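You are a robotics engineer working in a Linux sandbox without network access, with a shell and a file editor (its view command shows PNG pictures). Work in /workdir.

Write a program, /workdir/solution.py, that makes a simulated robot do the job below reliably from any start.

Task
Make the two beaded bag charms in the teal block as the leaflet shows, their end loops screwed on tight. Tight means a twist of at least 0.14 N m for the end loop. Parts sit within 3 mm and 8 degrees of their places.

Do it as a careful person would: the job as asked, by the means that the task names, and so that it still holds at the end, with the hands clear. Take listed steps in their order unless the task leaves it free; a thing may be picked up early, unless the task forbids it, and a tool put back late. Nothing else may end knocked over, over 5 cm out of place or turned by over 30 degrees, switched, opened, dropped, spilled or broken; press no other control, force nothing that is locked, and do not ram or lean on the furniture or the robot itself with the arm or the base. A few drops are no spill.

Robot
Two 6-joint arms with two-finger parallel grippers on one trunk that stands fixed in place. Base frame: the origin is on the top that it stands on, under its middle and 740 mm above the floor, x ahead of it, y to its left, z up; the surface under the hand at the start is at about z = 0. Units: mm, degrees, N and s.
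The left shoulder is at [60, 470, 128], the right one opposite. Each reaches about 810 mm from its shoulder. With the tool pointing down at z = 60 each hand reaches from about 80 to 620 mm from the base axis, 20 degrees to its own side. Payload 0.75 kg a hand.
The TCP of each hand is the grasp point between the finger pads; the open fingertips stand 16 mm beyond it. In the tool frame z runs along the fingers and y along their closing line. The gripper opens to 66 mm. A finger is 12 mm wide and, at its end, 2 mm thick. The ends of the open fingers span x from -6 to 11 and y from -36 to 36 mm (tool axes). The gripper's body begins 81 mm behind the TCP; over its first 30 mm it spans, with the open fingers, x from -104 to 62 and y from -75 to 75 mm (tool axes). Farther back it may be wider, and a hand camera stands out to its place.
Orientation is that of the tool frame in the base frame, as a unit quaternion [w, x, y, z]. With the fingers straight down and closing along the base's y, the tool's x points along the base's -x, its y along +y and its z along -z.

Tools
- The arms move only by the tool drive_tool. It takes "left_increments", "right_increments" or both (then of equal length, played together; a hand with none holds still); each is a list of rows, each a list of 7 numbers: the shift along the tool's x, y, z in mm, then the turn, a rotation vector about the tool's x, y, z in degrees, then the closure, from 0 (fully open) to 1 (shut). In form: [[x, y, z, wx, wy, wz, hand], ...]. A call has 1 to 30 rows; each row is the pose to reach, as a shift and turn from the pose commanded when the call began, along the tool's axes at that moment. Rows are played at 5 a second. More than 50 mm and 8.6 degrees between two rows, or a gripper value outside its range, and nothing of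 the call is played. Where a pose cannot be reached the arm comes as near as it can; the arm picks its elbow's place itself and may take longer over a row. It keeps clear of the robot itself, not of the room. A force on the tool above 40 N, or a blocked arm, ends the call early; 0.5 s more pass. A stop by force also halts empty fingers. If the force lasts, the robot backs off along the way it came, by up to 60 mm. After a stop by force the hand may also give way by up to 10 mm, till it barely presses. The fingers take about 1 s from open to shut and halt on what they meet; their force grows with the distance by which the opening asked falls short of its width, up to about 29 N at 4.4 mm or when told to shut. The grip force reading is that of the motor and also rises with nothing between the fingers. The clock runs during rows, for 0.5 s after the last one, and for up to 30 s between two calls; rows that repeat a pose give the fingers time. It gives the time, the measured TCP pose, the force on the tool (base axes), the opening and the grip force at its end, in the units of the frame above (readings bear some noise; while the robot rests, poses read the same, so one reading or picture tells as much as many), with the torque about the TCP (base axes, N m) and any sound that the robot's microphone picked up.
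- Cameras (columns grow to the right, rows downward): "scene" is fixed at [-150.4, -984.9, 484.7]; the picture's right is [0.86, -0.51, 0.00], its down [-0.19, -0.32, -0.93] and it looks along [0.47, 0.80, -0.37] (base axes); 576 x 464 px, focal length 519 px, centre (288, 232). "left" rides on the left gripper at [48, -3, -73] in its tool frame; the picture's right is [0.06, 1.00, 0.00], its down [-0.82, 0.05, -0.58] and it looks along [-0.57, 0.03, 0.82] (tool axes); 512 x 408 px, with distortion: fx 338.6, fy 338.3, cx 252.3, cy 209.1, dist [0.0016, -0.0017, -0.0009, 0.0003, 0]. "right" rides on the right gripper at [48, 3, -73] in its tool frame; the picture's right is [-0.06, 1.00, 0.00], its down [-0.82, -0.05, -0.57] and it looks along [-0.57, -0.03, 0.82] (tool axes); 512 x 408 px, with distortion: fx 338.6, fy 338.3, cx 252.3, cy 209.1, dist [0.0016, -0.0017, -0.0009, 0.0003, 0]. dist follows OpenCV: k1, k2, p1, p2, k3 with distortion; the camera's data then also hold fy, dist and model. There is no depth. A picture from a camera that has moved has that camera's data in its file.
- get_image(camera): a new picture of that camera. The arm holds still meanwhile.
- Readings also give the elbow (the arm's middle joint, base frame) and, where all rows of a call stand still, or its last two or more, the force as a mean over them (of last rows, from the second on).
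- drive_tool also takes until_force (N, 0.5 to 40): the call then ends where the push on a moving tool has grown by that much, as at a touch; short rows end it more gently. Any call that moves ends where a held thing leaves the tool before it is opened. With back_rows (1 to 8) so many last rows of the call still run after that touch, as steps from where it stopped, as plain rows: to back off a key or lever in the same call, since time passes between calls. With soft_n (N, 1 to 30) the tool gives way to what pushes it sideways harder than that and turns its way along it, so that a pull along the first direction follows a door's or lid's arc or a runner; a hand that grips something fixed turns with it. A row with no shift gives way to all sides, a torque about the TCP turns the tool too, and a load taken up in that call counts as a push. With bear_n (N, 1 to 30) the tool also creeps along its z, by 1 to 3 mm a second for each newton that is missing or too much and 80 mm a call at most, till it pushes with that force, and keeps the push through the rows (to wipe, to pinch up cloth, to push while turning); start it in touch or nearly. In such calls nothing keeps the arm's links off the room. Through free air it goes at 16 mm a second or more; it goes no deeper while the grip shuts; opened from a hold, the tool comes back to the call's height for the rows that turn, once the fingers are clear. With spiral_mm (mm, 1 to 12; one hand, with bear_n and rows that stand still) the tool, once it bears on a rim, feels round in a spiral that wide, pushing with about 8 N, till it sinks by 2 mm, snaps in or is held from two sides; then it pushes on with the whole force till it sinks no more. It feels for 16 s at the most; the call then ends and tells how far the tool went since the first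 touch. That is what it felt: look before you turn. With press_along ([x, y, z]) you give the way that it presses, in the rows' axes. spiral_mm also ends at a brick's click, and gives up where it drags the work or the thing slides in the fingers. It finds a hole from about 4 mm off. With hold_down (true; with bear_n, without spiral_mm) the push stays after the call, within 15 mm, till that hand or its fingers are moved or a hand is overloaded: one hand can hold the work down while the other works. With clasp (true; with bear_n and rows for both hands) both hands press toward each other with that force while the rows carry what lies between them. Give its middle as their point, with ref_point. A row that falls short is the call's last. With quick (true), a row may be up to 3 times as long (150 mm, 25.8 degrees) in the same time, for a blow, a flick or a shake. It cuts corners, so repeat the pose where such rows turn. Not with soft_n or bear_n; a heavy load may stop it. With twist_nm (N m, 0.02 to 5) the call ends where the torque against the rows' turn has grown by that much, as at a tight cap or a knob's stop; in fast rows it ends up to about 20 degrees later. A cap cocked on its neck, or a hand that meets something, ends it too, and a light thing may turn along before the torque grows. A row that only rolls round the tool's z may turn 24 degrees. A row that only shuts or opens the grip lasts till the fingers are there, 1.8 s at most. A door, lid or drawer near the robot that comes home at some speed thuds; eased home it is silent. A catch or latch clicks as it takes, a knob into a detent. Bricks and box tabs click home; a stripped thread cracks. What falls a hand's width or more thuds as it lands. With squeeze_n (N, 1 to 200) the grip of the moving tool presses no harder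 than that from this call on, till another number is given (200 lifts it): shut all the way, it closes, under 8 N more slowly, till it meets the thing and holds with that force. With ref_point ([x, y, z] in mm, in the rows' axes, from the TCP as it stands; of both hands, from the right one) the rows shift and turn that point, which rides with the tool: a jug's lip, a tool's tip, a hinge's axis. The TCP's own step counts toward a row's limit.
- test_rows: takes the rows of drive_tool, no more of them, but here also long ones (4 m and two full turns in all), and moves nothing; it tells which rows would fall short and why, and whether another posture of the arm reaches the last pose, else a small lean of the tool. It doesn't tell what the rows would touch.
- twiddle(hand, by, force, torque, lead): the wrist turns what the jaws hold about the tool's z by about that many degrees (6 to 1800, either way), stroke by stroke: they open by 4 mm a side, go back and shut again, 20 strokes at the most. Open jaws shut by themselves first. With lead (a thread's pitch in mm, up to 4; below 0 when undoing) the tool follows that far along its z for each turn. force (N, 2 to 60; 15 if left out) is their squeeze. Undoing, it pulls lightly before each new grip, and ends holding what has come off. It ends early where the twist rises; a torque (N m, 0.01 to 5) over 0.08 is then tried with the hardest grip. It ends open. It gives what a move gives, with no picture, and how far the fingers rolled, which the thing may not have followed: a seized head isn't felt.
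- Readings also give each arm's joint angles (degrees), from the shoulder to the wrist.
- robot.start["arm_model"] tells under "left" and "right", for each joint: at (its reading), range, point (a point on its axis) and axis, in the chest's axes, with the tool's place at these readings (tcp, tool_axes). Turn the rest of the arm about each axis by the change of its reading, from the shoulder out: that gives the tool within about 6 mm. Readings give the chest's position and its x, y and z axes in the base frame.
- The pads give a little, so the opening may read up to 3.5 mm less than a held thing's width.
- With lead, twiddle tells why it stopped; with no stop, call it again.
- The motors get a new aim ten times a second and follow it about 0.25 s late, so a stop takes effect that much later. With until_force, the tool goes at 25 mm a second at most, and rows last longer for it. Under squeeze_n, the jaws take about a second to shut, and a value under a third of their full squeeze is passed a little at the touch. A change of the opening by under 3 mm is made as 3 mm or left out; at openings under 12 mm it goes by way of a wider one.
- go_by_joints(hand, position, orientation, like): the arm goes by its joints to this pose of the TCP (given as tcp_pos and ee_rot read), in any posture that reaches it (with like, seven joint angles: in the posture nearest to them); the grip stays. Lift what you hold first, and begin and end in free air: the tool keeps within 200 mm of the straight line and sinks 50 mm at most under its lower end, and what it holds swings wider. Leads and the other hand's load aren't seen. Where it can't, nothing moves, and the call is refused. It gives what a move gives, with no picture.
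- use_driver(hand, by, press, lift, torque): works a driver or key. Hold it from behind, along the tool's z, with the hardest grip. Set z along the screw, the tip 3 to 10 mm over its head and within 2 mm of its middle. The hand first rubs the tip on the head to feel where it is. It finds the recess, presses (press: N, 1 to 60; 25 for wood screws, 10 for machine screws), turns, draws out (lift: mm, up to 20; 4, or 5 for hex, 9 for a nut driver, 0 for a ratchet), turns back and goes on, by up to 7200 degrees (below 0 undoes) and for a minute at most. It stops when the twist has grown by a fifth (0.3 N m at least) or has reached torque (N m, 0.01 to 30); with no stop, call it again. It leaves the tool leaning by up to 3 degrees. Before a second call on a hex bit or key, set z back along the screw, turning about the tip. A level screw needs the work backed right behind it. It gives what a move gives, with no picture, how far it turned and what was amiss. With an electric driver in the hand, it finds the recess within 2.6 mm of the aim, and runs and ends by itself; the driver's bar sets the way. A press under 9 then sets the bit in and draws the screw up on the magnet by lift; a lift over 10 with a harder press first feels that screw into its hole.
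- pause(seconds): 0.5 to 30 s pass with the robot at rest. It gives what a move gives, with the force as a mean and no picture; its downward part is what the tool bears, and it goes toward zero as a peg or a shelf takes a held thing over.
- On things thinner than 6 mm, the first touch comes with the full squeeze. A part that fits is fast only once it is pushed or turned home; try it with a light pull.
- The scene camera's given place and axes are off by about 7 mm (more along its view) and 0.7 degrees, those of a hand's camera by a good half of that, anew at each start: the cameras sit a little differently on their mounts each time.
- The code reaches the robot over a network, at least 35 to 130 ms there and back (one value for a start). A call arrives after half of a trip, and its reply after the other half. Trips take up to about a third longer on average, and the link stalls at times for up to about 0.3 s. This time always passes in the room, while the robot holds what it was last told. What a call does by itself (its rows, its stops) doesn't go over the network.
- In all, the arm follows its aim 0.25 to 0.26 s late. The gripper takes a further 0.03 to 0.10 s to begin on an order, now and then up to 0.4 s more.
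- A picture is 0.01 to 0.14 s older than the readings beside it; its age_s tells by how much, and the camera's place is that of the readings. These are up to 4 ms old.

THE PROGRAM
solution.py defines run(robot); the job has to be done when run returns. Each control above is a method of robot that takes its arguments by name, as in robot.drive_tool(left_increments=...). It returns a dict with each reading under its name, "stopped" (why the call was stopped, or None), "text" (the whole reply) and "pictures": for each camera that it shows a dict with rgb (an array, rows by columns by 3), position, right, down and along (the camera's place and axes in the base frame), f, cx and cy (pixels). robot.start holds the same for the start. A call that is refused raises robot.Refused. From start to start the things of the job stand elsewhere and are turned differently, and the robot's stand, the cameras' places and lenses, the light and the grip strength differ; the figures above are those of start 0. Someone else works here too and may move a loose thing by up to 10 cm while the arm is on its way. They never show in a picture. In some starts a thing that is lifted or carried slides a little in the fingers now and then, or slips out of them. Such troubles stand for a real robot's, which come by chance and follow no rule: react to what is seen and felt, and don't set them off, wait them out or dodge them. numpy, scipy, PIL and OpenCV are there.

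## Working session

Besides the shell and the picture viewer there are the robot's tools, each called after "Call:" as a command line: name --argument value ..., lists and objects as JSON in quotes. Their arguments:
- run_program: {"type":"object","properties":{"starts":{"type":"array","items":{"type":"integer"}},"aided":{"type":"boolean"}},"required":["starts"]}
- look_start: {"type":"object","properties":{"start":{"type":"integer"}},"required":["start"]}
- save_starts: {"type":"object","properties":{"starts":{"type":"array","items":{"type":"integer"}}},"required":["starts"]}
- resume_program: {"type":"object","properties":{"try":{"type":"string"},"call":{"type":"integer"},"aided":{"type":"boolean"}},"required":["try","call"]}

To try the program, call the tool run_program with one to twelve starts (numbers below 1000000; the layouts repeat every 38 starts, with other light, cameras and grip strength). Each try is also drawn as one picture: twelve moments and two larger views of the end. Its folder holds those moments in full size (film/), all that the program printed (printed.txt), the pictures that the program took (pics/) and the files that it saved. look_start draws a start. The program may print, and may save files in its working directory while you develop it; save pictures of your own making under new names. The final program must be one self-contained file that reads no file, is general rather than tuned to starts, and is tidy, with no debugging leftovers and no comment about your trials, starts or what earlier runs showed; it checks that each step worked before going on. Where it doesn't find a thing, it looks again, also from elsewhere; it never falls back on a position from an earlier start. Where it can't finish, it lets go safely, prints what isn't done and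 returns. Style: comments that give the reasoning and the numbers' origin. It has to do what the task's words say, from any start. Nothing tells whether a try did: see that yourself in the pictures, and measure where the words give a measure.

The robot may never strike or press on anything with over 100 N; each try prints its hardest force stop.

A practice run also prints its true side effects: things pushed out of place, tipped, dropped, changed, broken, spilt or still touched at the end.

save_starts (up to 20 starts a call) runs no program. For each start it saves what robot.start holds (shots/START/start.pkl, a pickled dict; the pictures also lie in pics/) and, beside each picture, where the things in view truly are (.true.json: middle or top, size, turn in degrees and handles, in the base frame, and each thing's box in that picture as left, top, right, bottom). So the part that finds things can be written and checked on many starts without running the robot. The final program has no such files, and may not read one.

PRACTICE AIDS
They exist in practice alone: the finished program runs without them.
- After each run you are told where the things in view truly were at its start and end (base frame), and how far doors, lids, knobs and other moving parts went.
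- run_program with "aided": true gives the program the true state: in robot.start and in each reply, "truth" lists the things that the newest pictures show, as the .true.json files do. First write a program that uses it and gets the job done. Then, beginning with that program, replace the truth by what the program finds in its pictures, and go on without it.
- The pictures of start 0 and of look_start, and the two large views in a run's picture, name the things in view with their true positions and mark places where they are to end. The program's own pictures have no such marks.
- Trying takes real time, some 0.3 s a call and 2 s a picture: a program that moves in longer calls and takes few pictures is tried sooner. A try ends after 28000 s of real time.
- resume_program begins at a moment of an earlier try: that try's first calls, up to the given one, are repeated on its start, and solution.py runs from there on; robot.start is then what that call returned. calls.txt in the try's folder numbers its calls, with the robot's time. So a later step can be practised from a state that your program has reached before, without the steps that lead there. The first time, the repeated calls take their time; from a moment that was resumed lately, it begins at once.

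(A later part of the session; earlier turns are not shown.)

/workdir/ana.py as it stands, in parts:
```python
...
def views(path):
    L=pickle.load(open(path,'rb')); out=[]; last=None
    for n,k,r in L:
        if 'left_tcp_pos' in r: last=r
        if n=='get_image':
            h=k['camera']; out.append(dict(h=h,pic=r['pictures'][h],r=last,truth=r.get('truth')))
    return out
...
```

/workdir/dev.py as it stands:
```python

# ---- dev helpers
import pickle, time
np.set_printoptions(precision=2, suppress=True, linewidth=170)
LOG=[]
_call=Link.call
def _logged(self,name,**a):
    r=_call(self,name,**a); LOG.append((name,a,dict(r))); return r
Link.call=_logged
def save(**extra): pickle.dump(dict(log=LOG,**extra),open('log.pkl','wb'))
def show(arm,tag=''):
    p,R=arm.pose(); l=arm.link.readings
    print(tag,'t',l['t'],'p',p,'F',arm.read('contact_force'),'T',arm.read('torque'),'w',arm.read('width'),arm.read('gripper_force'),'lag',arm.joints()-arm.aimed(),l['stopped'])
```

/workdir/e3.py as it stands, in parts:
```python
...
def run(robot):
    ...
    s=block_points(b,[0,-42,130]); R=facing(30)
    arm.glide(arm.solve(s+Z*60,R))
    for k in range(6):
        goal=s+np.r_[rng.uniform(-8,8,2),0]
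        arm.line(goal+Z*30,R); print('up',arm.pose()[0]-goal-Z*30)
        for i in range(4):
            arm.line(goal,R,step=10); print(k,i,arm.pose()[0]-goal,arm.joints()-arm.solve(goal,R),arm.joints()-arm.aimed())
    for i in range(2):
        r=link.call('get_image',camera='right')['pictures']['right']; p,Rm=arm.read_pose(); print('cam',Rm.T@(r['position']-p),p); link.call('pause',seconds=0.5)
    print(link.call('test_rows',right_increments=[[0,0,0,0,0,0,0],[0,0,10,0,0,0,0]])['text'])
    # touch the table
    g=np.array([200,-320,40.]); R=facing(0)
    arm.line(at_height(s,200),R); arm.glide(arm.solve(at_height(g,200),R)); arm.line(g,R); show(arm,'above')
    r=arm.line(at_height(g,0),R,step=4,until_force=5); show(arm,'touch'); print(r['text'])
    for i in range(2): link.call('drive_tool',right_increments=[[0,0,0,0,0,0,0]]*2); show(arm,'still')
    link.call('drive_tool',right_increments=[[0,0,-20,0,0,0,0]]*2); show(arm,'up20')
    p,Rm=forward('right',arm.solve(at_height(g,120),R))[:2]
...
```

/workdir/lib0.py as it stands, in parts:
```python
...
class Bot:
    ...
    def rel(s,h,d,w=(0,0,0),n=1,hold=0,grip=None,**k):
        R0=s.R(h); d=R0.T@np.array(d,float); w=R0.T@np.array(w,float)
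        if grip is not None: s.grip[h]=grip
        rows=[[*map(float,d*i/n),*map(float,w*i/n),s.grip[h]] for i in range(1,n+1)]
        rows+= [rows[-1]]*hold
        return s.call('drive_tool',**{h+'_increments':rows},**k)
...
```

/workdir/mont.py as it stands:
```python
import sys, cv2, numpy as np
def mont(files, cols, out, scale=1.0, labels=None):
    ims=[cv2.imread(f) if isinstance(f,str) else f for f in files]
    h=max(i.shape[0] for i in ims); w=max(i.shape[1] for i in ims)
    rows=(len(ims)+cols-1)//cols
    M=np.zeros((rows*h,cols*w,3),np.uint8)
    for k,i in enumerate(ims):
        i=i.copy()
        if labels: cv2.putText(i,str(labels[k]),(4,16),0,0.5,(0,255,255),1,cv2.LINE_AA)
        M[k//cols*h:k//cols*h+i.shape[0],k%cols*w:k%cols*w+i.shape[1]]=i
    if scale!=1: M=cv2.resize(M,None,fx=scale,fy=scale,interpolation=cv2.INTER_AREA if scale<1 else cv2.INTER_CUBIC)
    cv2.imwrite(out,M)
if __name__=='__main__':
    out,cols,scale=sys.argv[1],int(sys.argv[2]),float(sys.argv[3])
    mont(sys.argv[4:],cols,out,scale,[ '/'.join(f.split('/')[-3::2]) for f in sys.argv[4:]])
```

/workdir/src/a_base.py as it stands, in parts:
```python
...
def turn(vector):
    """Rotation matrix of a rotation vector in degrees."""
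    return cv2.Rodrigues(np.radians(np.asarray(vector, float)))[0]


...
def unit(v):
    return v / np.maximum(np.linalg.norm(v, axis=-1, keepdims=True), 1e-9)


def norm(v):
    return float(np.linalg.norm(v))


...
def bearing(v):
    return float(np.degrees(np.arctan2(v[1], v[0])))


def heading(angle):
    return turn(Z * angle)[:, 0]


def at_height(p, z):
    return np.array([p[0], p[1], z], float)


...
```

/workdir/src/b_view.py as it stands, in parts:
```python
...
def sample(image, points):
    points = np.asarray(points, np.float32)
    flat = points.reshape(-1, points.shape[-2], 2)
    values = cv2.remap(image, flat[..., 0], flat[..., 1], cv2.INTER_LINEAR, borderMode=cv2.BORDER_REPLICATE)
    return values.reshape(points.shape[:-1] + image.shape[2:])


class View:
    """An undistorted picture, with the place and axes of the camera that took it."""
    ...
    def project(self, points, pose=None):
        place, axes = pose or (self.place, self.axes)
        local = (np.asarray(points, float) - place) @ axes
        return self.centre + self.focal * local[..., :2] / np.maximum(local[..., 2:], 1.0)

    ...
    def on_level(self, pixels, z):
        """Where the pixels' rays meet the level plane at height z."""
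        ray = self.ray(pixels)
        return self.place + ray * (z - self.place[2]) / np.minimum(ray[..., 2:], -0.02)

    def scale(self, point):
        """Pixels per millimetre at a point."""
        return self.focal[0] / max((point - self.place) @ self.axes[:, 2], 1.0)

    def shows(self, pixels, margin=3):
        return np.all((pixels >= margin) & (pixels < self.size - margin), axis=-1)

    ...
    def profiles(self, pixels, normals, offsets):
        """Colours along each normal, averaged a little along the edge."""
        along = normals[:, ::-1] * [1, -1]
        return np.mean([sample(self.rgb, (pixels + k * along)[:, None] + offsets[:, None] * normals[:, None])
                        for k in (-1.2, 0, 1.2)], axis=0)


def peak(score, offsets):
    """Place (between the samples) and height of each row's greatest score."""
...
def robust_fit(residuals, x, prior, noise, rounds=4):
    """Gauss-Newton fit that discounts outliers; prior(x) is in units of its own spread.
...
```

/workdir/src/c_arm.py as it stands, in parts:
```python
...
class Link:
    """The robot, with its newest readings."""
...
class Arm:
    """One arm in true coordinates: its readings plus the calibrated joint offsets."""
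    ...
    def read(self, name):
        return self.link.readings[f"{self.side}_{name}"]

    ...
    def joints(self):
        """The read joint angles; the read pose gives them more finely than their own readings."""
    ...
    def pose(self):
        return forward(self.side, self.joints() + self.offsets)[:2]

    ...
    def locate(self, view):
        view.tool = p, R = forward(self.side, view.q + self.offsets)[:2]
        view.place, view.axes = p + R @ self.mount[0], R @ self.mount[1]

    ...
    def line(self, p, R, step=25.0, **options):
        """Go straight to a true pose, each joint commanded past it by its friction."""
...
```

View /workdir/tmp/m.png

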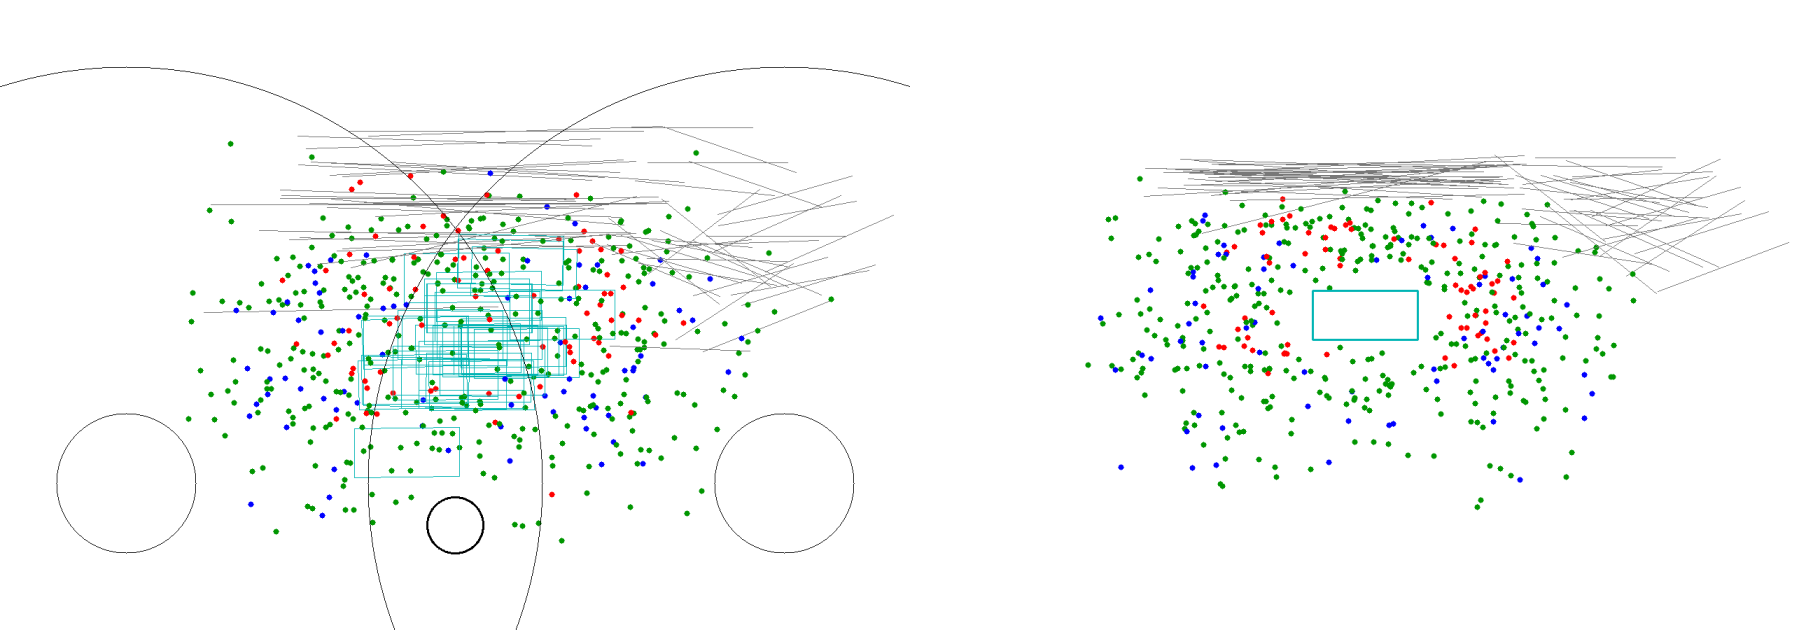

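Call:
run_program --starts '[0]' --aided true

```text
start 0: the program ran to its end; ended at 109 s after 81 calls; force stops 0; side effects: none; picture: runs/007_start0/film.png
truly, at the start (base frame, mm): charm bar middle [219.0, 107.0, 49.0], turned -88.0 degrees; round bead middle [173.0, -36.0, 9.0], turned -100.0 degrees; long bead middle [278.0, 166.0, 10.0], turned -123.0 degrees; flat bead middle [361.0, -310.0, 5.0], turned -46.0 degrees; faceted bead middle [369.0, -97.0, 8.0], turned -19.0 degrees; charm bar middle [392.0, -177.0, 49.0], turned -47.0 degrees; faceted bead middle [277.0, -346.0, 8.0], turned 76.0 degrees; flat bead middle [164.0, 125.0, 5.0], turned -96.0 degrees; round bead middle [223.0, 203.0, 9.0], turned -134.0 degrees; long bead middle [85.0, -139.0, 10.0], turned -104.0 degrees; end loop middle [340.0, -186.0, 8.0], turned -139.0 degrees; end loop middle [242.0, -265.0, 8.0], turned -22.0 degrees; leaflet middle [543.0, -41.0, 133.0], turned -95.0 degrees; bead pattern card middle [490.0, -496.0, 133.0], turned -66.0 degrees; round stone middle [270.0, 505.0, 8.0], turned -90.0 degrees
truly, at the end (base frame, mm): charm bar middle [219.0, 107.0, 49.0], turned -88.0 degrees; round bead middle [173.0, -36.0, 9.0], turned -100.0 degrees; flat bead middle [96.0, -314.0, 5.0], turned 107.0 degrees; long bead middle [278.0, 166.0, 10.0], turned -123.0 degrees; flat bead middle [361.0, -310.0, 5.0], turned -46.0 degrees; faceted bead middle [369.0, -97.0, 8.0], turned -19.0 degrees; charm bar middle [392.0, -177.0, 49.0], turned -47.0 degrees; faceted bead middle [277.0, -346.0, 8.0], turned 76.0 degrees; flat bead middle [164.0, 125.0, 5.0], turned -96.0 degrees; round bead middle [223.0, 203.0, 9.0], turned -134.0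 degrees; long bead middle [85.0, -139.0, 10.0], turned -104.0 degrees; end loop middle [340.0, -186.0, 8.0], turned -139.0 degrees; end loop middle [242.0, -265.0, 8.0], turned -22.0 degrees; leaflet middle [543.0, -41.0, 133.0], turned -95.0 degrees
(right hand): the force on the tool changed by as much as was asked; the commanded pose now lies on the row's line, as far along as the tool got
t: 84.4
left_tcp_pos: [269.5, 402.6, 310.3]
left_ee_rot: [0.0, 0.171, 0.985, -0.004]
left_contact_force: [0.7, 0.0, -1.3]
left_torque: [0.02, -0.02, 0.01]
left_width: 66.1
left_gripper_force: 0.1
left_joint angles: [17.3, -24.2, 0.0, 97.9, 0.6, 106.2, -2.3]
left_elbow: [-5.1, 490.2, 426.2]
right_tcp_pos: [197.4, -320.4, 15.9]
right_ee_rot: [0.008, -0.012, 1.0, -0.009]
right_contact_force: [-1.7, -0.6, 3.9]
right_torque: [-0.14, -0.12, 0.0]
right_width: 66.1
right_gripper_force: 0.0
right_joint angles: [48.8, -11.6, 0.0, 148.3, -2.0, 43.5, 48.8]
right_elbow: [59.0, -472.0, 433.8]
right joints allow a turn about the tool's z of: [120.0, -220.0]
chest position: [-0.1, -0.1, 128.1]
chest axes: [[1.0, 0.0, 0.0], [0.0, 1.0, -0.0001], [0.0, 0.0001, 1.0]]
stopped in row 8 (right hand): the force on the tool changed by as much as was asked; the commanded pose now lies on the row's line, as far along as the tool got
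still t 85.4 p [ 199.05 -320.39   17.47] F [-1.1, -0.6, 1.6] T [-0.01, -0.17, 0.02] w 66.1 0.1 lag [ 0.25 -4.38 -1.64 -0.19  5.17  1.13] None
still t 86.3 p [ 199.05 -320.39   17.47] F [-0.4, -0.8, 1.5] T [-0.01, -0.11, 0.02] w 66.1 0.1 lag [ 0.25 -4.38 -1.64 -0.19  5.17  1.13] None
up20 t 87.2 p [ 195.87 -323.22   32.82] F [0.3, 0.7, -4.7] T [0.11, -0.14, 0.05] w 66.1 0.1 lag [ 0.34 -7.54 -2.73 -0.16 10.24  0.96] None
gbj t 88.4 p [ 196.93 -322.83  112.54] F [0.5, 0.5, -4.1] T [0.14, -0.06, -0.01] w 66.1 0.0 lag [-0.08  0.67  1.05  0.18 -0.46 -0.23] None
t: 88.4
left_tcp_pos: [269.5, 402.6, 310.3]
left_ee_rot: [0.0, 0.171, 0.985, -0.004]
left_contact_force: [0.6, -0.1, -1.1]
left_torque: [0.04, -0.04, 0.0]
left_width: 66.1
left_gripper_force: 0.0
left
[-66.79  -8.73 129.94   2.42  26.11  -6.14]
[210.07 129.54 115.73]
[-66.79   0.03 135.57   3.    11.72  -6.75]
[201.43 147.74  65.54]
 t 104.5 p [230.05 112.84 230.31] F [-2.3, 4.9, -2.8] T [-0.09, -0.09, -0.02] w 66.1 0.1 lag [-0.07 -0.58  0.72  0.49 -0.24 -0.29] None
 t 104.5 p [167.95 -88.62 292.29] F [-1.0, 3.2, 2.3] T [-0.19, -0.02, 0.03] w 66.1 0.1 lag [-0.52  0.69 -0.53  0.7   1.   -0.91] None
 t 108.9 p [230.78 112.35 230.48] F [-1.9, 4.5, -2.9] T [-0.17, -0.04, 0.01] w 66.1 0.1 lag [ 0.09 -0.25  0.24  0.32  0.16 -0.1 ] None
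 t 108.9 p [167.42 -88.79 291.41] F [0.1, 1.5, 2.6] T [-0.16, 0.04, -0.02] w 66.1 0.0 lag [-0.52  0.66 -0.36  0.93  0.92 -1.11] None
```

```bash
cd /workdir; head -85 runs/007_start0/printed.txt | cut -c1-250;  python3 mont.py tmp/m.png 2 1.7 $(ls runs/007_start0/pics/*.png | tail -4)
```

```text
rough [274.94 -65.73   4.89]
[274.94 -65.73   4.89] True
[-67.15  46.02  11.23   0.   122.76  12.85] False
[-71.39  13.23  76.6    3.03  75.47 -11.77] True
[271.02 -64.25   3.92] True
[-65.42  55.13  11.23 -10.25 117.46 -69.85] False
[ -73.07   50.32   11.23    0.    118.45 -113.07] False
[-73.16  47.13  28.28   4.57 102.29 -62.1 ] True
[267.83 -73.07   4.37] True
rough [270.   -90.02  -0.14]
[270.   -90.02  -0.14] True
[ 58.61   4.19  77.93   0.    97.87 -21.39] True
[267.17 -95.01   0.05] True
[ 62.11 -14.64 109.3   -0.58  70.35   2.23] True
[270.   -90.02  -0.14] True
[57.68 18.38 72.69  8.46 94.27 57.92] True
[267.91 -90.46   0.65] True
[ 67.89  19.75  57.89   0.   102.36 107.89] True
[273.19 -90.36  -0.02] True
[67.38  9.05 90.4  -4.31 77.88 58.19] True
[266.8  -86.94   1.08] True
[267.77 -92.25  -0.79] [[ 0.5   0.33 -0.63 -2.01 -2.02  5.53 -2.6   0.26  0.17  0.11 -0.05  0.18]
 [-1.69 -0.18 -0.25  2.02  0.28 -1.03  2.52 -4.09 -3.16 -0.01 -0.07  0.32]] [ 1.42  3.17 -8.9  -1.72 -2.55 -3.39 -0.41 -0.72  1.6   0.25  0.24  0.87 -0.32 -1.25  0.76  1.45  1.06  1.33 -0.79 -0.2  -0.75 -0.54  0.94  0.65 -0.1  -1.66  0.05 -0.7
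 -0.39 -0.42  0.54 -0.42  0.33 -0.87  0.29 -0.76  0.57 -0.18  0.44  0.98 -1.03 -0.66  1.36  0.07  0.41 -0.33 -1.18 -0.11  0.32  0.76 -1.05  0.33  0.76 -0.35  0.08 -0.09
 -0.04  0.04  0.01 -0.3   0.33  0.13]
up [ 0.36 -0.62 -0.64]
0 0 [-0.71 -1.18 -0.84] [ 0.04 -0.04  0.22 -0.09  0.08 -0.18] [ 0.19 -0.64 -0.28 -0.31  0.3   0.12]
0 1 [-0.37 -0.19 -0.32] [-0.01 -0.07  0.17  0.08 -0.13  0.46] [ 0.14 -0.39  0.67 -0.14  0.09  0.16]
0 2 [ 0.88 -1.03 -1.57] [-0.02  0.32 -0.14 -0.35  0.32 -0.28] [-0.06 -0.27  0.36 -0.13  0.1   0.02]
0 3 [-0.19 -0.29 -1.54] [ 0.04  0.29 -0.1  -0.09  0.24  0.19] [-0.11  0.89 -0.6  -0.31  0.46 -0.11]
up [-0.5  -0.95 -1.12]
1 0 [-0.35 -0.66 -0.64] [-0.    0.04  0.08 -0.    0.1  -0.1 ] [ 0.08 -0.56 -0.42 -0.22  0.32  0.2 ]
1 1 [ 0.58  0.21 -0.25] [-0.01  0.08 -0.07 -0.09 -0.04  0.28] [-0.04  0.37  0.43 -0.11  0.18 -0.02]
1 2 [-0.46 -1.06 -1.55] [ 0.02  0.06  0.23 -0.09  0.01  0.07] [-0.08  0.66 -0.27 -0.31 -0.21  0.37]
1 3 [ 0.05 -0.28 -0.25] [ 0.02  0.06 -0.03 -0.09  0.1   0.06] [ 0.17  0.54  0.47 -0.31  0.16  0.36]
up [-0.54 -0.62 -2.14]
2 0 [ 0.01  0.04 -1.37] [ 0.05  0.25 -0.07 -0.09  0.09  0.47] [ 0.2  -0.35 -0.57 -0.31  0.31  0.17]
2 1 [-0.08 -0.04 -1.66] [ 0.01  0.19  0.07 -0.02 -0.08 -0.06] [ 0.16  0.79 -0.43 -0.24  0.14  0.24]
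2 2 [-0.2  -0.24 -0.86] [ 0.01  0.21 -0.11 -0.01  0.25  0.3 ] [ 0.13  0.81  0.39 -0.13  0.03 -0.  ]
2 3 [ 0.1  -0.06 -0.67] [ 0.03  0.2  -0.14 -0.09  0.2  -0.03] [ 0.13  0.8  -0.64 -0.19  0.42  0.27]
up [-0.52  1.05 -2.03]
3 0 [0.1  0.23 0.04] [ 0.05  0.29 -0.4  -0.1   0.51  0.31] [ 0.2  -0.31 -0.9  -0.32  0.73  0.01]
3 1 [ 0.32  0.33 -0.94] [-0.    0.23 -0.13 -0.02  0.05  0.24] [ 0.15  0.83 -0.63 -0.24  0.27  0.54]
3 2 [ 0.21  0.23 -0.95] [ 0.    0.3  -0.22 -0.02  0.22 -0.09] [-0.03  0.9  -0.72 -0.17  0.44  0.21]
3 3 [ 0.22  0.14 -0.94] [-0.01  0.19 -0.07 -0.02  0.04  0.14] [ 0.    0.79 -0.57 -0.17  0.26 -0.16]
up [-0.04  0.87 -1.35]
4 0 [-1.24 -1.11 -1.59] [ 0.12 -0.05  0.38 -0.1  -0.09  0.55] [ 0.27 -0.65 -0.12 -0.32  0.13  0.25]
4 1 [-0.83 -0.33 -0.18] [ 0.13  0.03 -0.   -0.1   0.21  0.08] [ 0.28 -0.35  0.5  -0.32 -0.01  0.38]
4 2 [-0.62 -0.03 -0.07] [ 0.08  0.04 -0.03 -0.02  0.15  0.12] [ 0.23  0.25 -0.04 -0.24  0.37  0.42]
4 3 [-0.21  0.25  0.22] [ 0.1   0.05 -0.11 -0.1   0.12  0.05] [ 0.25  0.33 -0.38 -0.26  0.34  0.35]
up [-1.53 -0.78 -1.53]
5 0 [-1.18 -0.1  -1.05] [ 0.18  0.18 -0.04 -0.1   0.26  0.12] [ 0.33 -0.42 -0.54 -0.32  0.48  0.42]
5 1 [-0.54  0.87 -1.55] [ 0.18  0.21  0.02 -0.1  -0.15  0.12] [ 0.33  0.81 -0.32 -0.32  0.07  0.42]
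5 2 [-0.65  0.58 -1.15] [ 0.17  0.14  0.04 -0.1  -0.1   0.11] [ 0.32  0.74  0.16 -0.32 -0.32  0.41]
5 3 [-1.29 -0.39 -0.64] [ 0.14  0.06  0.05 -0.02  0.22  0.05] [ 0.29  0.66  0.38 -0.24 -0.    0.35]
cam [ 47.2    3.75 -72.41] [ 265.7 -131.6  127. ]
cam [ 47.11   3.63 -72.4 ] [ 265.8 -131.4  127.4]
every row is in reach
above t 82.3 p [ 199.74 -320.63   39.73] F [1.2, 0.2, 4.1] T [-0.1, 0.15, -0.05] w 66.1 0.0 lag [ 0.3  -0.7  -0.35 -0.08  0.14  0.63] None
touch t 84.4 p [ 198.95 -320.39   17.37] F [-1.7, -0.6, 3.9] T [-0.14, -0.12, 0.0] w 66.1 0.0 lag [ 0.27 -4.38 -1.62 -0.19  5.14  1.14] stopped in row 8 (right hand): the force on the tool changed by as much as was asked; the commanded pose now lies 
t: 84.4
left_tcp_pos: [269.5, 402.6, 310.3]
left_ee_rot: [0.0, 0.171, 0.985, -0.004]
left_contact_force: [0.7, 0.0, -1.3]
left_torque: [0.02, -0.02, 0.01]
left_width: 66.1
left_gripper_force: 0.1
left_joint angles: [17.3, -24.2, 0.0, 97.9, 0.6, 106.2, -2.3]
left_elbow: [-5.1, 490.2, 426.2]
right_tcp_pos: [197.4, -320.4, 15.9]
right_ee_rot: [0.008, -0.012, 1.0, -0.009]
right_contact_force: [-1.7, -0.6, 3.9]
right_torque: [-0.14, -0.12, 0.0]
right_width: 66.1
right_gripper_force: 0.0
right_joint angles: [48.8, -11.6, 0.0, 148.3, -2.0, 43.5, 48.8]
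right_elbow: [59.0, -472.0, 433.8]
right joints allow a turn about the tool's z of: [120.0, -220.0]
chest position: [-0.1, -0.1, 128.1]
chest axes: [[1.0, 0.0, 0.0], [0.0, 1.0, -0.0001], [0.0, 0.0001, 1.0]]
stopped in row 8 (right hand): the force on the tool changed by as much as was asked; the commanded pose now lies on the row's line, as far along as the tool got
still t 85.4 p [ 199.05 -320.39   17.47] F [-1.1, -0.6, 1.6] T [-0.01, -0.17, 0.02] w 66.1 0.1 lag [ 0.25 -4.38 -1.64 -0.19  5.17  1.13] None
still t 86.3 p [ 199.05 -320.39   17.47] F [-0.4, -0.8, 1.5] T [-0.01, -0.11, 0.02] w 66.1 0.1 lag [ 0.25 -4.38 -1.64 -0.19  5.17  1.13] None
up20 t 87.2 p [ 195.87 -323.22   32.82] F [0.3, 0.7, -4.7] T [0.11, -0.14, 0.05] w 66.1 0.1 lag [ 0.34 -7.54 -2.73 -0.16 10.24  0.96] None
gbj t 88.4 p [ 196.93 -322.83  112.54] F [0.5, 0.5, -4.1] T [0.14, -0.06, -0.01] w 66.1 0.0 lag [-0.08  0.67  1.05  0.18 -0.46 -0.23] None
```

View /workdir/tmp/m.png

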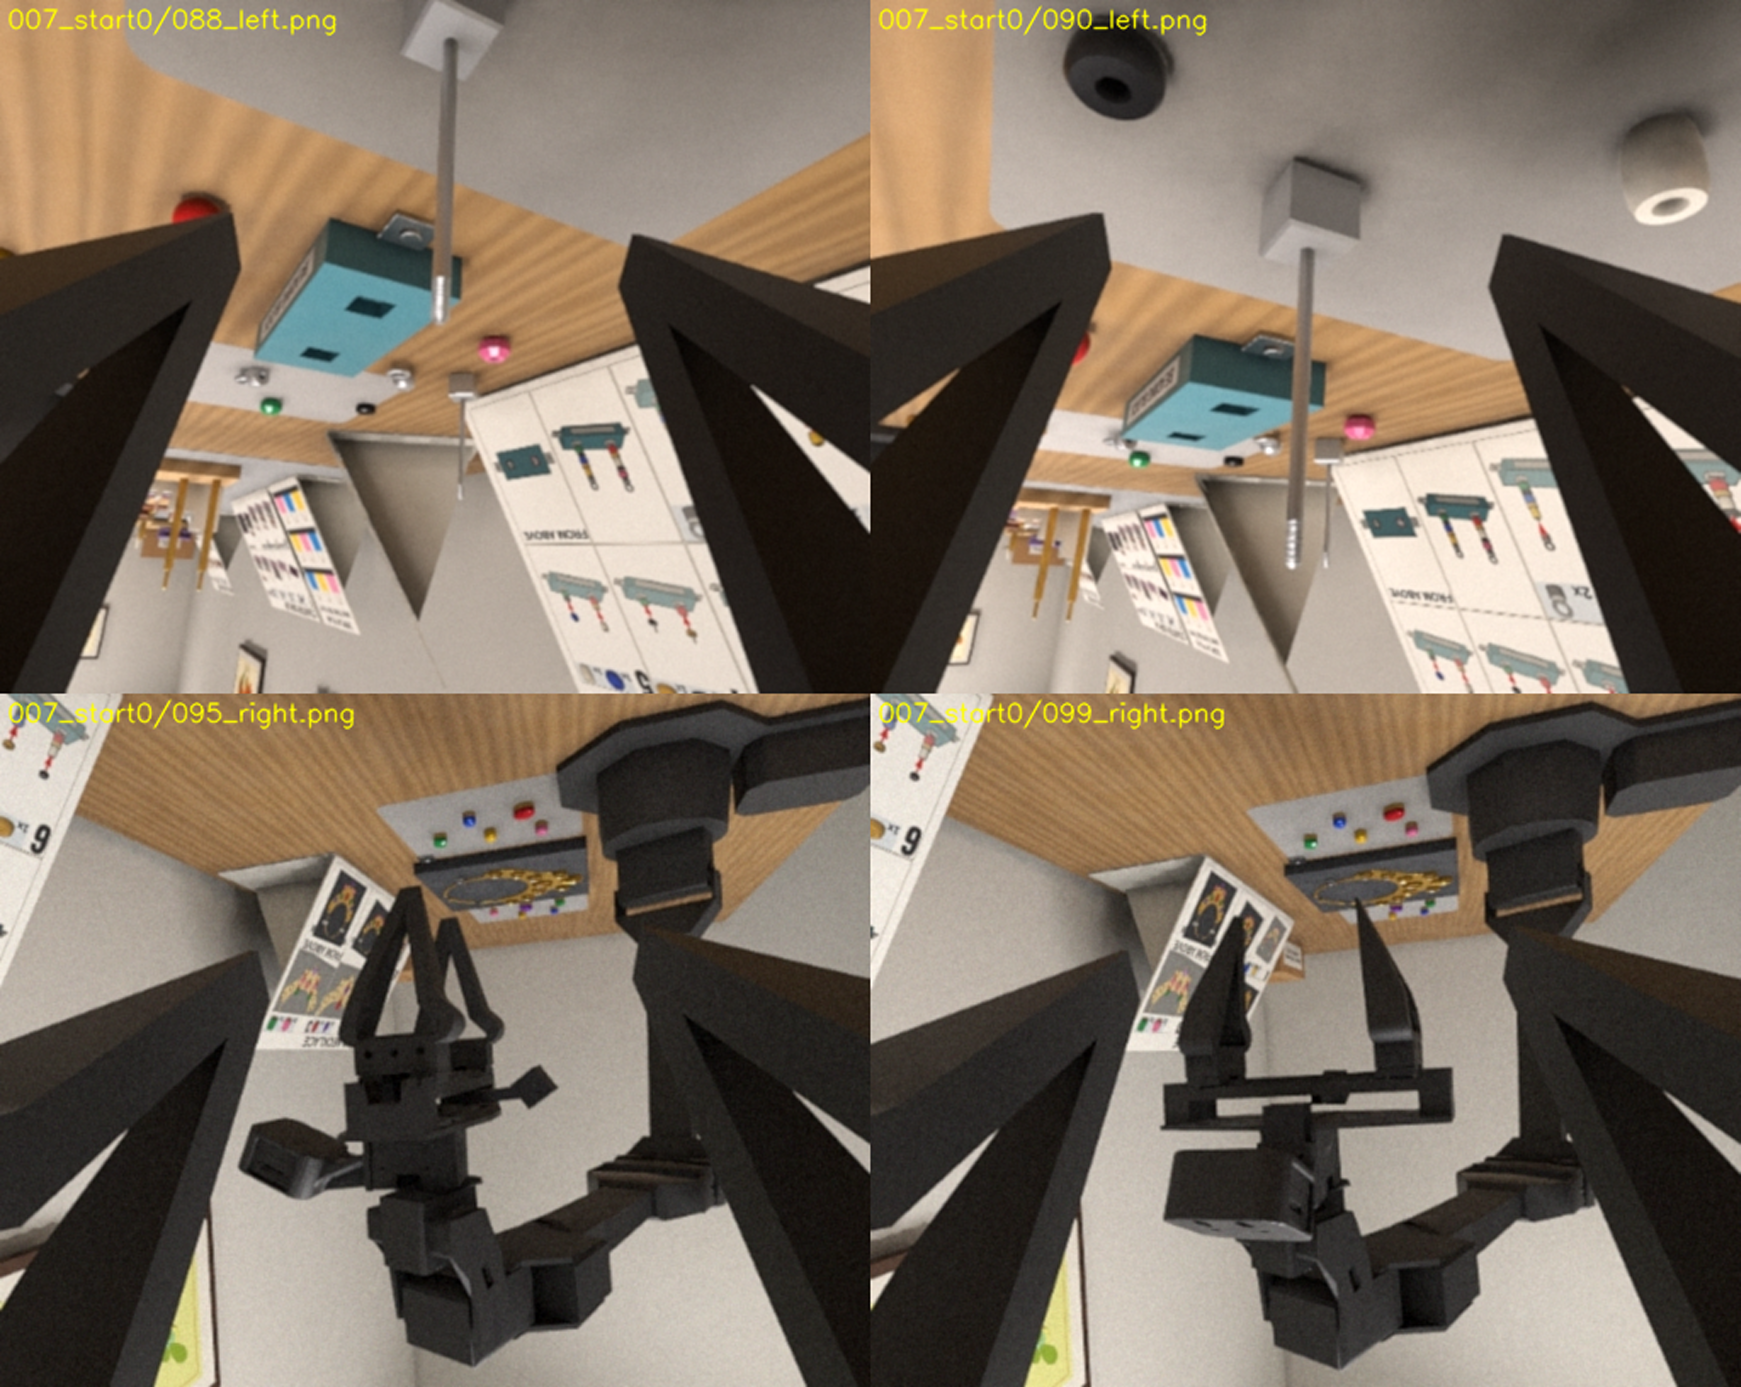

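```bash
cd /workdir; cat > off.py <<'E'
import glob,pickle,time,json,sys
for f in sorted(glob.glob('/workdir/src/[a-y]*.py')): exec(open(f).read())
np.set_printoptions(precision=2,suppress=True,linewidth=170)
from mont import mont
def load(run,start):
    D=pickle.load(open(f'runs/{run}/log.pkl','rb'))
    class Rb: pass
    Rb.start=pickle.load(open(f'shots/{start}/start.pkl','rb'))
    link=Link(Rb); arms={s:Arm(link,s) for s in('left','right')}
    for a,(o,m) in zip(arms.values(),D['cal']): a.offsets,a.mount=o,m
    V=[]
    for i,(n,k,r) in enumerate(D['log']):
        if 'left_tcp_pos' in r: link.readings=r
        if n=='get_image' and k['camera']!='scene':
            a=arms[k['camera']]; v=View(r['pictures'][a.side],a.joints()); a.locate(v); v.side=a.side; v.r=link.readings; v.truth=r.get('truth'); v.i=i; v.poses={s:b.pose() for s,b in arms.items()}; V.append(v)
    return D,arms,V
def bgr(v): return np.clip(v.rgb[...,::-1],0,255).astype(np.uint8).copy()
def ortho(v,o,a,b,ra,rb,k,grid=20,gamma=1):
    g=np.meshgrid(np.arange(*ra,1/k),np.arange(*rb,1/k)); P=o+g[0][...,None]*a+g[1][...,None]*b
    im=(255*(np.clip(sample(v.rgb,v.project(P))[...,::-1],0,255)/255)**gamma).astype(np.uint8).copy()
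    for t in range(ra[0],ra[1],grid): x=int((t-ra[0])*k); cv2.line(im,(x,0),(x,12 if grid<10 else 9999),(0,255,0),1); cv2.putText(im,str(t),(x+2,22),0,0.4,(0,0,255))
    for t in range(rb[0],rb[1],grid): y=int((t-rb[0])*k); cv2.line(im,(0,y),(12 if grid<10 else 9999,y),(0,255,0),1); cv2.putText(im,str(t),(14,y+4),0,0.4,(0,0,255))
    return im
E
python3 - <<'E'
exec(open('off.py').read())
D,arms,V=load('007_start0',0)
ims=[]
p,R=V[-2].poses['left']; ims.append(ortho(V[-2],p,R[:,0],R[:,2],(-120,100),(-220,40),3,gamma=0.6))
p,R=V[-1].poses['left']; ims.append(ortho(V[-1],p,R[:,1],R[:,2],(-100,100),(-220,40),3,gamma=0.6))
v=V[-3]; 
# bar: foot top centre pixel
f=v.on_level(np.array([(1306-870)/1.7,247/1.7]),20); print(f,v.place)
a=unit(np.cross(f-v.place,Z)); ims.append(ortho(v,at_height(f,0),a,-Z,(-25,25),(-105,15),6.5,5))
v=V[-4]; f=v.on_level(np.array([451/1.7,38/1.7]),20); print(f);a=unit(np.cross(f-v.place,Z)); ims.append(ortho(v,at_height(f,0),a,-Z,(-10,10),(-105,-75),20,5))
cv2.imwrite('tmp/m.png',np.hstack([np.pad(i,((0,800-i.shape[0]),(0,5),(0,0))) for i in ims]))
E
```

```text
[226.34 104.05  20.  ] [167.08 221.14  98.6 ]
[227.37 104.38  20.  ]
```

View /workdir/tmp/m.png

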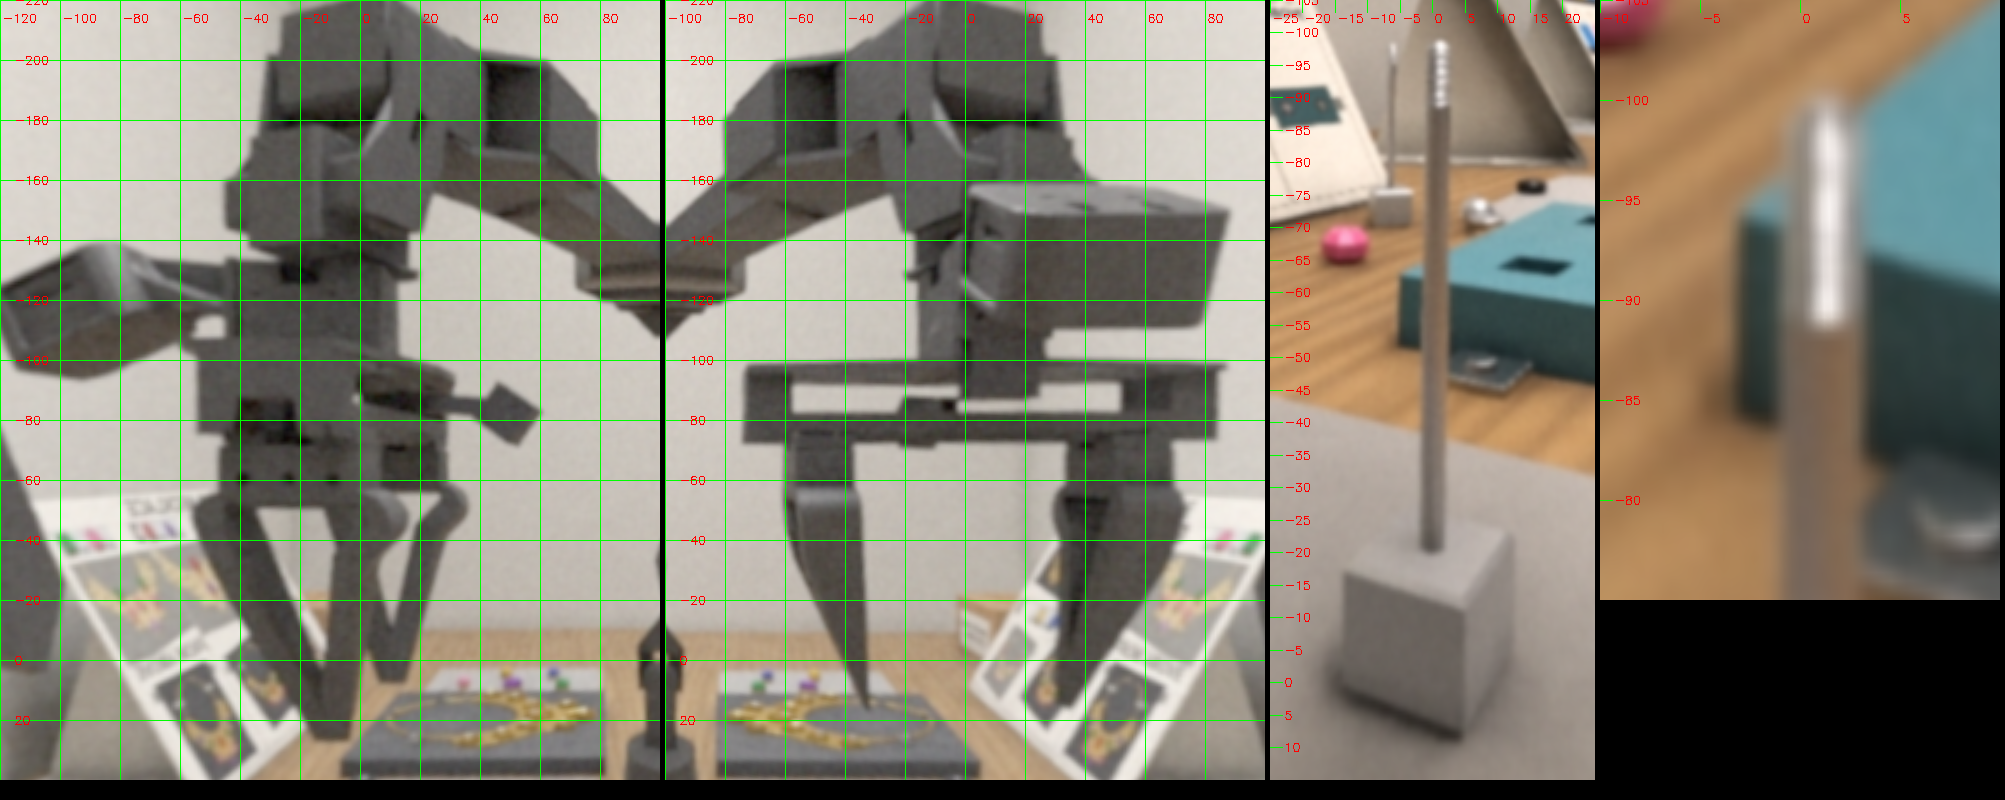

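```bash
cd /workdir
cat > src/d_parts.py <<'E'


# --------------------------------------------------------------- the parts

def revolve(profile, count=48):
    """Points on a solid of revolution, from (radius, height) pairs."""
    angles = np.linspace(0, 2 * np.pi, count, endpoint=False)
    return np.array([[r * np.cos(a), r * np.sin(a), z] for r, z in profile for a in angles])


def ring_of(count):
    angles = np.linspace(0, 2 * np.pi, count, endpoint=False)
    return np.column_stack([np.cos(angles), np.sin(angles), 0 * angles])


def rim(solid, eye, count):
    """Outline of a convex solid seen from `eye`: points on it and outward directions."""
    sight = unit(solid.mean(0) - eye)
    across = unit(np.cross(sight, np.eye(3)[np.argmin(np.abs(sight))]))
    plane = np.array([across, np.cross(sight, across)])
    depth = (solid - eye) @ sight
    flat = (solid - eye) @ plane.T / depth[:, None]
    hull = cv2.convexHull((1000 * flat).astype(np.float32), returnPoints=False).ravel()
    hull = np.append(hull, hull[0])
    run = np.r_[0, np.cumsum(np.linalg.norm(np.diff(flat[hull], axis=0), axis=1))]

    def along(values, shift):
        at = (np.arange(count) + shift) / count * run[-1] % run[-1]
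        return np.column_stack([np.interp(at, run, column) for column in values[hull].T])

    outward = unit(along(flat, 0.4) - along(flat, -0.4))[:, ::-1] * [1, -1]
    return along(solid, 0), outward @ plane


class Bead:
    """A bead; its own z runs along the hole, from its middle."""
    HOLE = 3.4

    def __init__(self, profile):
        self.width, self.height = 2 * max(r for r, _ in profile), 2 * max(z for _, z in profile)
        self.solid = revolve(profile + [(r, -z) for r, z in profile])
        self.radius = self.width / 2

    def edges(self, eye):
        points, outward = rim(self.solid, eye, 48)
        if abs(eye[2]) < 0.35 * norm(eye):
            return points, outward
        hole = ring_of(12)
        return np.vstack([points, hole * self.HOLE + Z * np.sign(eye[2]) * self.height / 2]), np.vstack([outward, -hole])


class Bar:
    """A charm bar; its own z runs up the rod, from the middle of the square foot."""
    width, height, radius = 20.0, 18.0, 14.2
    ROD, TIP = 2.0, 90.0
    solid = np.array(list(itertools.product((-10, 10), (-10, 10), (-9, 9))), float)

    def edges(self, eye):
        half, points, outward = np.array([10, 10, 9.0]), [], []
        for a, b in itertools.combinations(range(3), 2):
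            for sa, sb in itertools.product((1, -1), repeat=2):
                if sa * eye[a] > half[a] or sb * eye[b] > half[b]:
                    corner = np.eye(3)[a] * sa + np.eye(3)[b] * sb
                    direction = np.eye(3)[3 - a - b]
                    normal = unit(np.cross(direction, corner * half - eye))
                    for t in np.linspace(-0.75, 0.75, 6):
                        points.append((corner + t * direction) * half)
                        outward.append(normal * np.sign(normal @ corner))
        side = unit(np.cross(Z, eye))
        for z, sign in itertools.product(np.linspace(14, self.TIP - 3, 12), (1, -1)):
            points.append(Z * z + sign * side * self.ROD)
            outward.append(sign * side)
        return np.array(points), np.array(outward)


class Loop:
    """An end loop; its own z runs from the middle of the barrel to the ring, which lies in x-z."""
    width, height, radius = 16.0, 14.0, 9.5
    RING_Z, RING, WIRE = 15.5, 7.8, 1.7
    barrel = revolve([(7.2, -7), (8, -6), (8, 6), (7.2, 7)])
    circle = ring_of(32)[:, [0, 2, 1]]
    solid = np.vstack([barrel, circle * (RING + WIRE) + Z * RING_Z])

    def edges(self, eye):
        points, outward = rim(self.barrel, eye, 36)
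        centre = Z * self.RING_Z
        # The barrel's outline counts only where the ring is not in front of it.
        hit = eye + (points - eye) * (eye[1] / (eye[1] - points[:, 1] + 1e-6))[:, None]
        free = (np.linalg.norm(hit - centre, axis=1) > self.RING + self.WIRE + 1) & (
            (points[:, 2] < 5) | (np.abs(points[:, 1]) > 3) | (eye[2] < 0))
        wire = centre + self.circle * self.RING
        normal = unit(np.cross(np.cross(Y, self.circle), wire - eye))
        shown = wire[:, 2] > 10
        return (np.vstack([points[free], (wire + normal * self.WIRE)[shown], (wire - normal * self.WIRE)[shown]]),
                np.vstack([outward[free], normal[shown], -normal[shown]]))


# Half profiles (radius, height above the middle), measured in close pictures.
ROUND = Bead([(np.sqrt(121 - z * z), z) for z in (0, 2, 4, 6, 7.6, 9)])
FLAT = Bead([(10.5, 0), (10.3, 2), (9.6, 3.5), (8.4, 4.5)])
LONG = Bead([(8.5, 0), (8.3, 4), (7.7, 7.5), (6.6, 10)])
FACETED = Bead([(10.8, 0), (10.8, 2), (6.2, 7.5)])
BAR, LOOP = Bar(), Loop()
SHAPES = {"red": ROUND, "blue": ROUND, "gold": FLAT, "black": FLAT, "white": LONG, "yellow": LONG,
          "pink": FACETED, "green": FACETED, "bar": BAR, "loop": LOOP}


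class Part:
    """A thing of some kind, with the place and axes of its shape."""

    def __init__(self, kind, place, axes):
        self.kind, self.shape = kind, SHAPES[kind]
        self.place, self.axes = np.array(place, float), axes
        self.match = 0.0

    def edges(self, view):
        points, outward = self.shape.edges((view.place - self.place) @ self.axes)
        return points @ self.axes.T, outward @ self.axes.T

    def fit(self, view, reaches, spread, frame=np.eye(3), hidden=None):
        """Move the part until its edges lie on the picture's.

        `spread` tells how far it may shift (mm) and turn (degrees) along the axes
        of `frame`; hidden(pixels) tells which edges cannot be seen. Sets and gives
        the share of the edges that found their match.
        """
        place, axes, x = self.place, self.axes, np.zeros(6)
        for reach in reaches:
            self.place, self.axes = place + frame @ x[:3], turn(frame @ x[3:]) @ axes
            points, outward = self.edges(view)
            pixels = view.project(self.place + points)
            normals = unit(view.project(self.place + points + 0.2 * outward) - pixels)
            seen = view.shows(pixels) & (True if hidden is None else ~hidden(pixels))
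            offsets = np.arange(-reach - 1.5, reach + 1.6, 0.5)
            colours = view.profiles(pixels, normals, offsets)
            step = np.linalg.norm(colours[:, 4:] - colours[:, :-4], axis=2) / (colours[:, 2:-2].mean(2) + 40)
            shift, strength = peak(step * np.exp(-0.25 * (offsets[2:-2] / reach) ** 2), offsets[2:-2])
            good = seen & (strength > 0.06)
            if good.sum() < 8:
                self.match = 0.0
                return 0.0
            edges, own = (pixels + shift[:, None] * normals)[good], points[good] @ self.axes

            def residuals(x):
                moved = place + frame @ x[:3] + own @ (turn(frame @ x[3:]) @ axes).T
                return np.sum((view.project(moved) - edges) * normals[good], 1)

            x, _ = robust_fit(residuals, x, lambda x: x / spread, max(0.5, reach / 5), rounds=3)
        self.place, self.axes = place + frame @ x[:3], turn(frame @ x[3:]) @ axes
        self.match = float(np.sum(np.abs(residuals(x)) < 1.0) / max(seen.sum(), 0.5 * len(seen)))
        return self.match


def lying(yaw):
    """Axes of a part whose own z lies level, toward `yaw`, with its own y up."""
    return np.column_stack([np.cross(Z, heading(yaw)), Z, heading(yaw)])
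E
cat >> off.py <<'E'
def crop(v,part,half=22,size=300,draw=True):
    c=v.project(part.place); k=size/2/(half*v.scale(part.place))
    M=np.array([[k,0,size/2-k*c[0]],[0,k,size/2-k*c[1]]]); im=cv2.warpAffine(bgr(v),M,(size,size),flags=cv2.INTER_CUBIC)
    if draw:
        for u in (v.project(part.place+part.edges(v)[0])-c)*k+size/2: cv2.circle(im,(int(u[0]*4),int(u[1]*4)),5,(0,255,0) if part.kind!='green' else (0,0,255),-1,cv2.LINE_AA,2)
    return im
E
python3 - <<'E'
exec(open('off.py').read())
D,arms,V=load('007_start0',0)
from ana import views
link=arms['right'].link; a=arms['right']; W=[]
for v in views('runs/004_start0/log.pkl'):
    link.readings=v['r']; w=View(v['pic'],a.joints()); a.locate(w); W.append(w)
ims=[]
def t(v,kind,uv,z,axes):
    p=Part(kind,v.on_level(np.array(uv),z),axes); m=p.fit(v,(8,5,3,2,2),np.array([6,6,3,.2,.2,10])); print(kind,p.place,m,bearing(p.axes[:,2]),bearing(p.axes[:,0])); ims.append(crop(v,p,25,380))
t(V[-3],'black',(144,43),4.5,np.eye(3)); t(V[-3],'white',(467,100),10,np.eye(3)); t(V[-3],'bar',(259,122),9,np.eye(3))
t(W[12],'green',(256,149),7.5,np.eye(3)); t(W[10],'loop',(264,187),8,lying(-112)); t(W[9],'loop',(281,136),8,lying(-112)); t(W[14],'bar',(262,188),9,turn(Z*-47)); t(W[15],'pink',(408,124),7.5,np.eye(3))
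t(W[2],'pink',(512-(1710-1280)/1.25,408-470/1.25),7.5,np.eye(3)); t(V[-3],'pink',(288,251),7.5,np.eye(3))
mont(ims,5,'tmp/m.png')
E
```

```text
black [172.37 123.72   5.52] 0.5833333333333334 -1.3121543153277262 60.811732965226604
white [286.88 161.28  11.38] 0.8 -114.61352886567727 -21.462429210984233
bar [228.43 100.13   8.31] 0.7307692307692307 -167.06538764903524 0.6360220747181241
green [ 284.99 -348.27    1.07] 0.8166666666666667 125.8488620922026 4.247495699889719
loop [ 249.86 -255.88    6.63] 0.6666666666666666 -109.48569544625549 -19.48571242163124
loop [ 249.89 -257.2     7.79] 0.75 -109.7891146334873 -19.788982041776592
bar [ 399.22 -181.24    9.97] 0.9102564102564102 143.21284907707562 -47.92557583257437
pink [380.71 -95.09  -1.05] 0.7333333333333333 -32.419644258588434 -52.66588180637379
pink [ 381.78 -102.81    3.46] 0.85 -163.7830470768429 -77.58015887540746
pink [372.38 -98.6    8.51] 0.9791666666666666 19.107182272739212 2.9443343092705176
```

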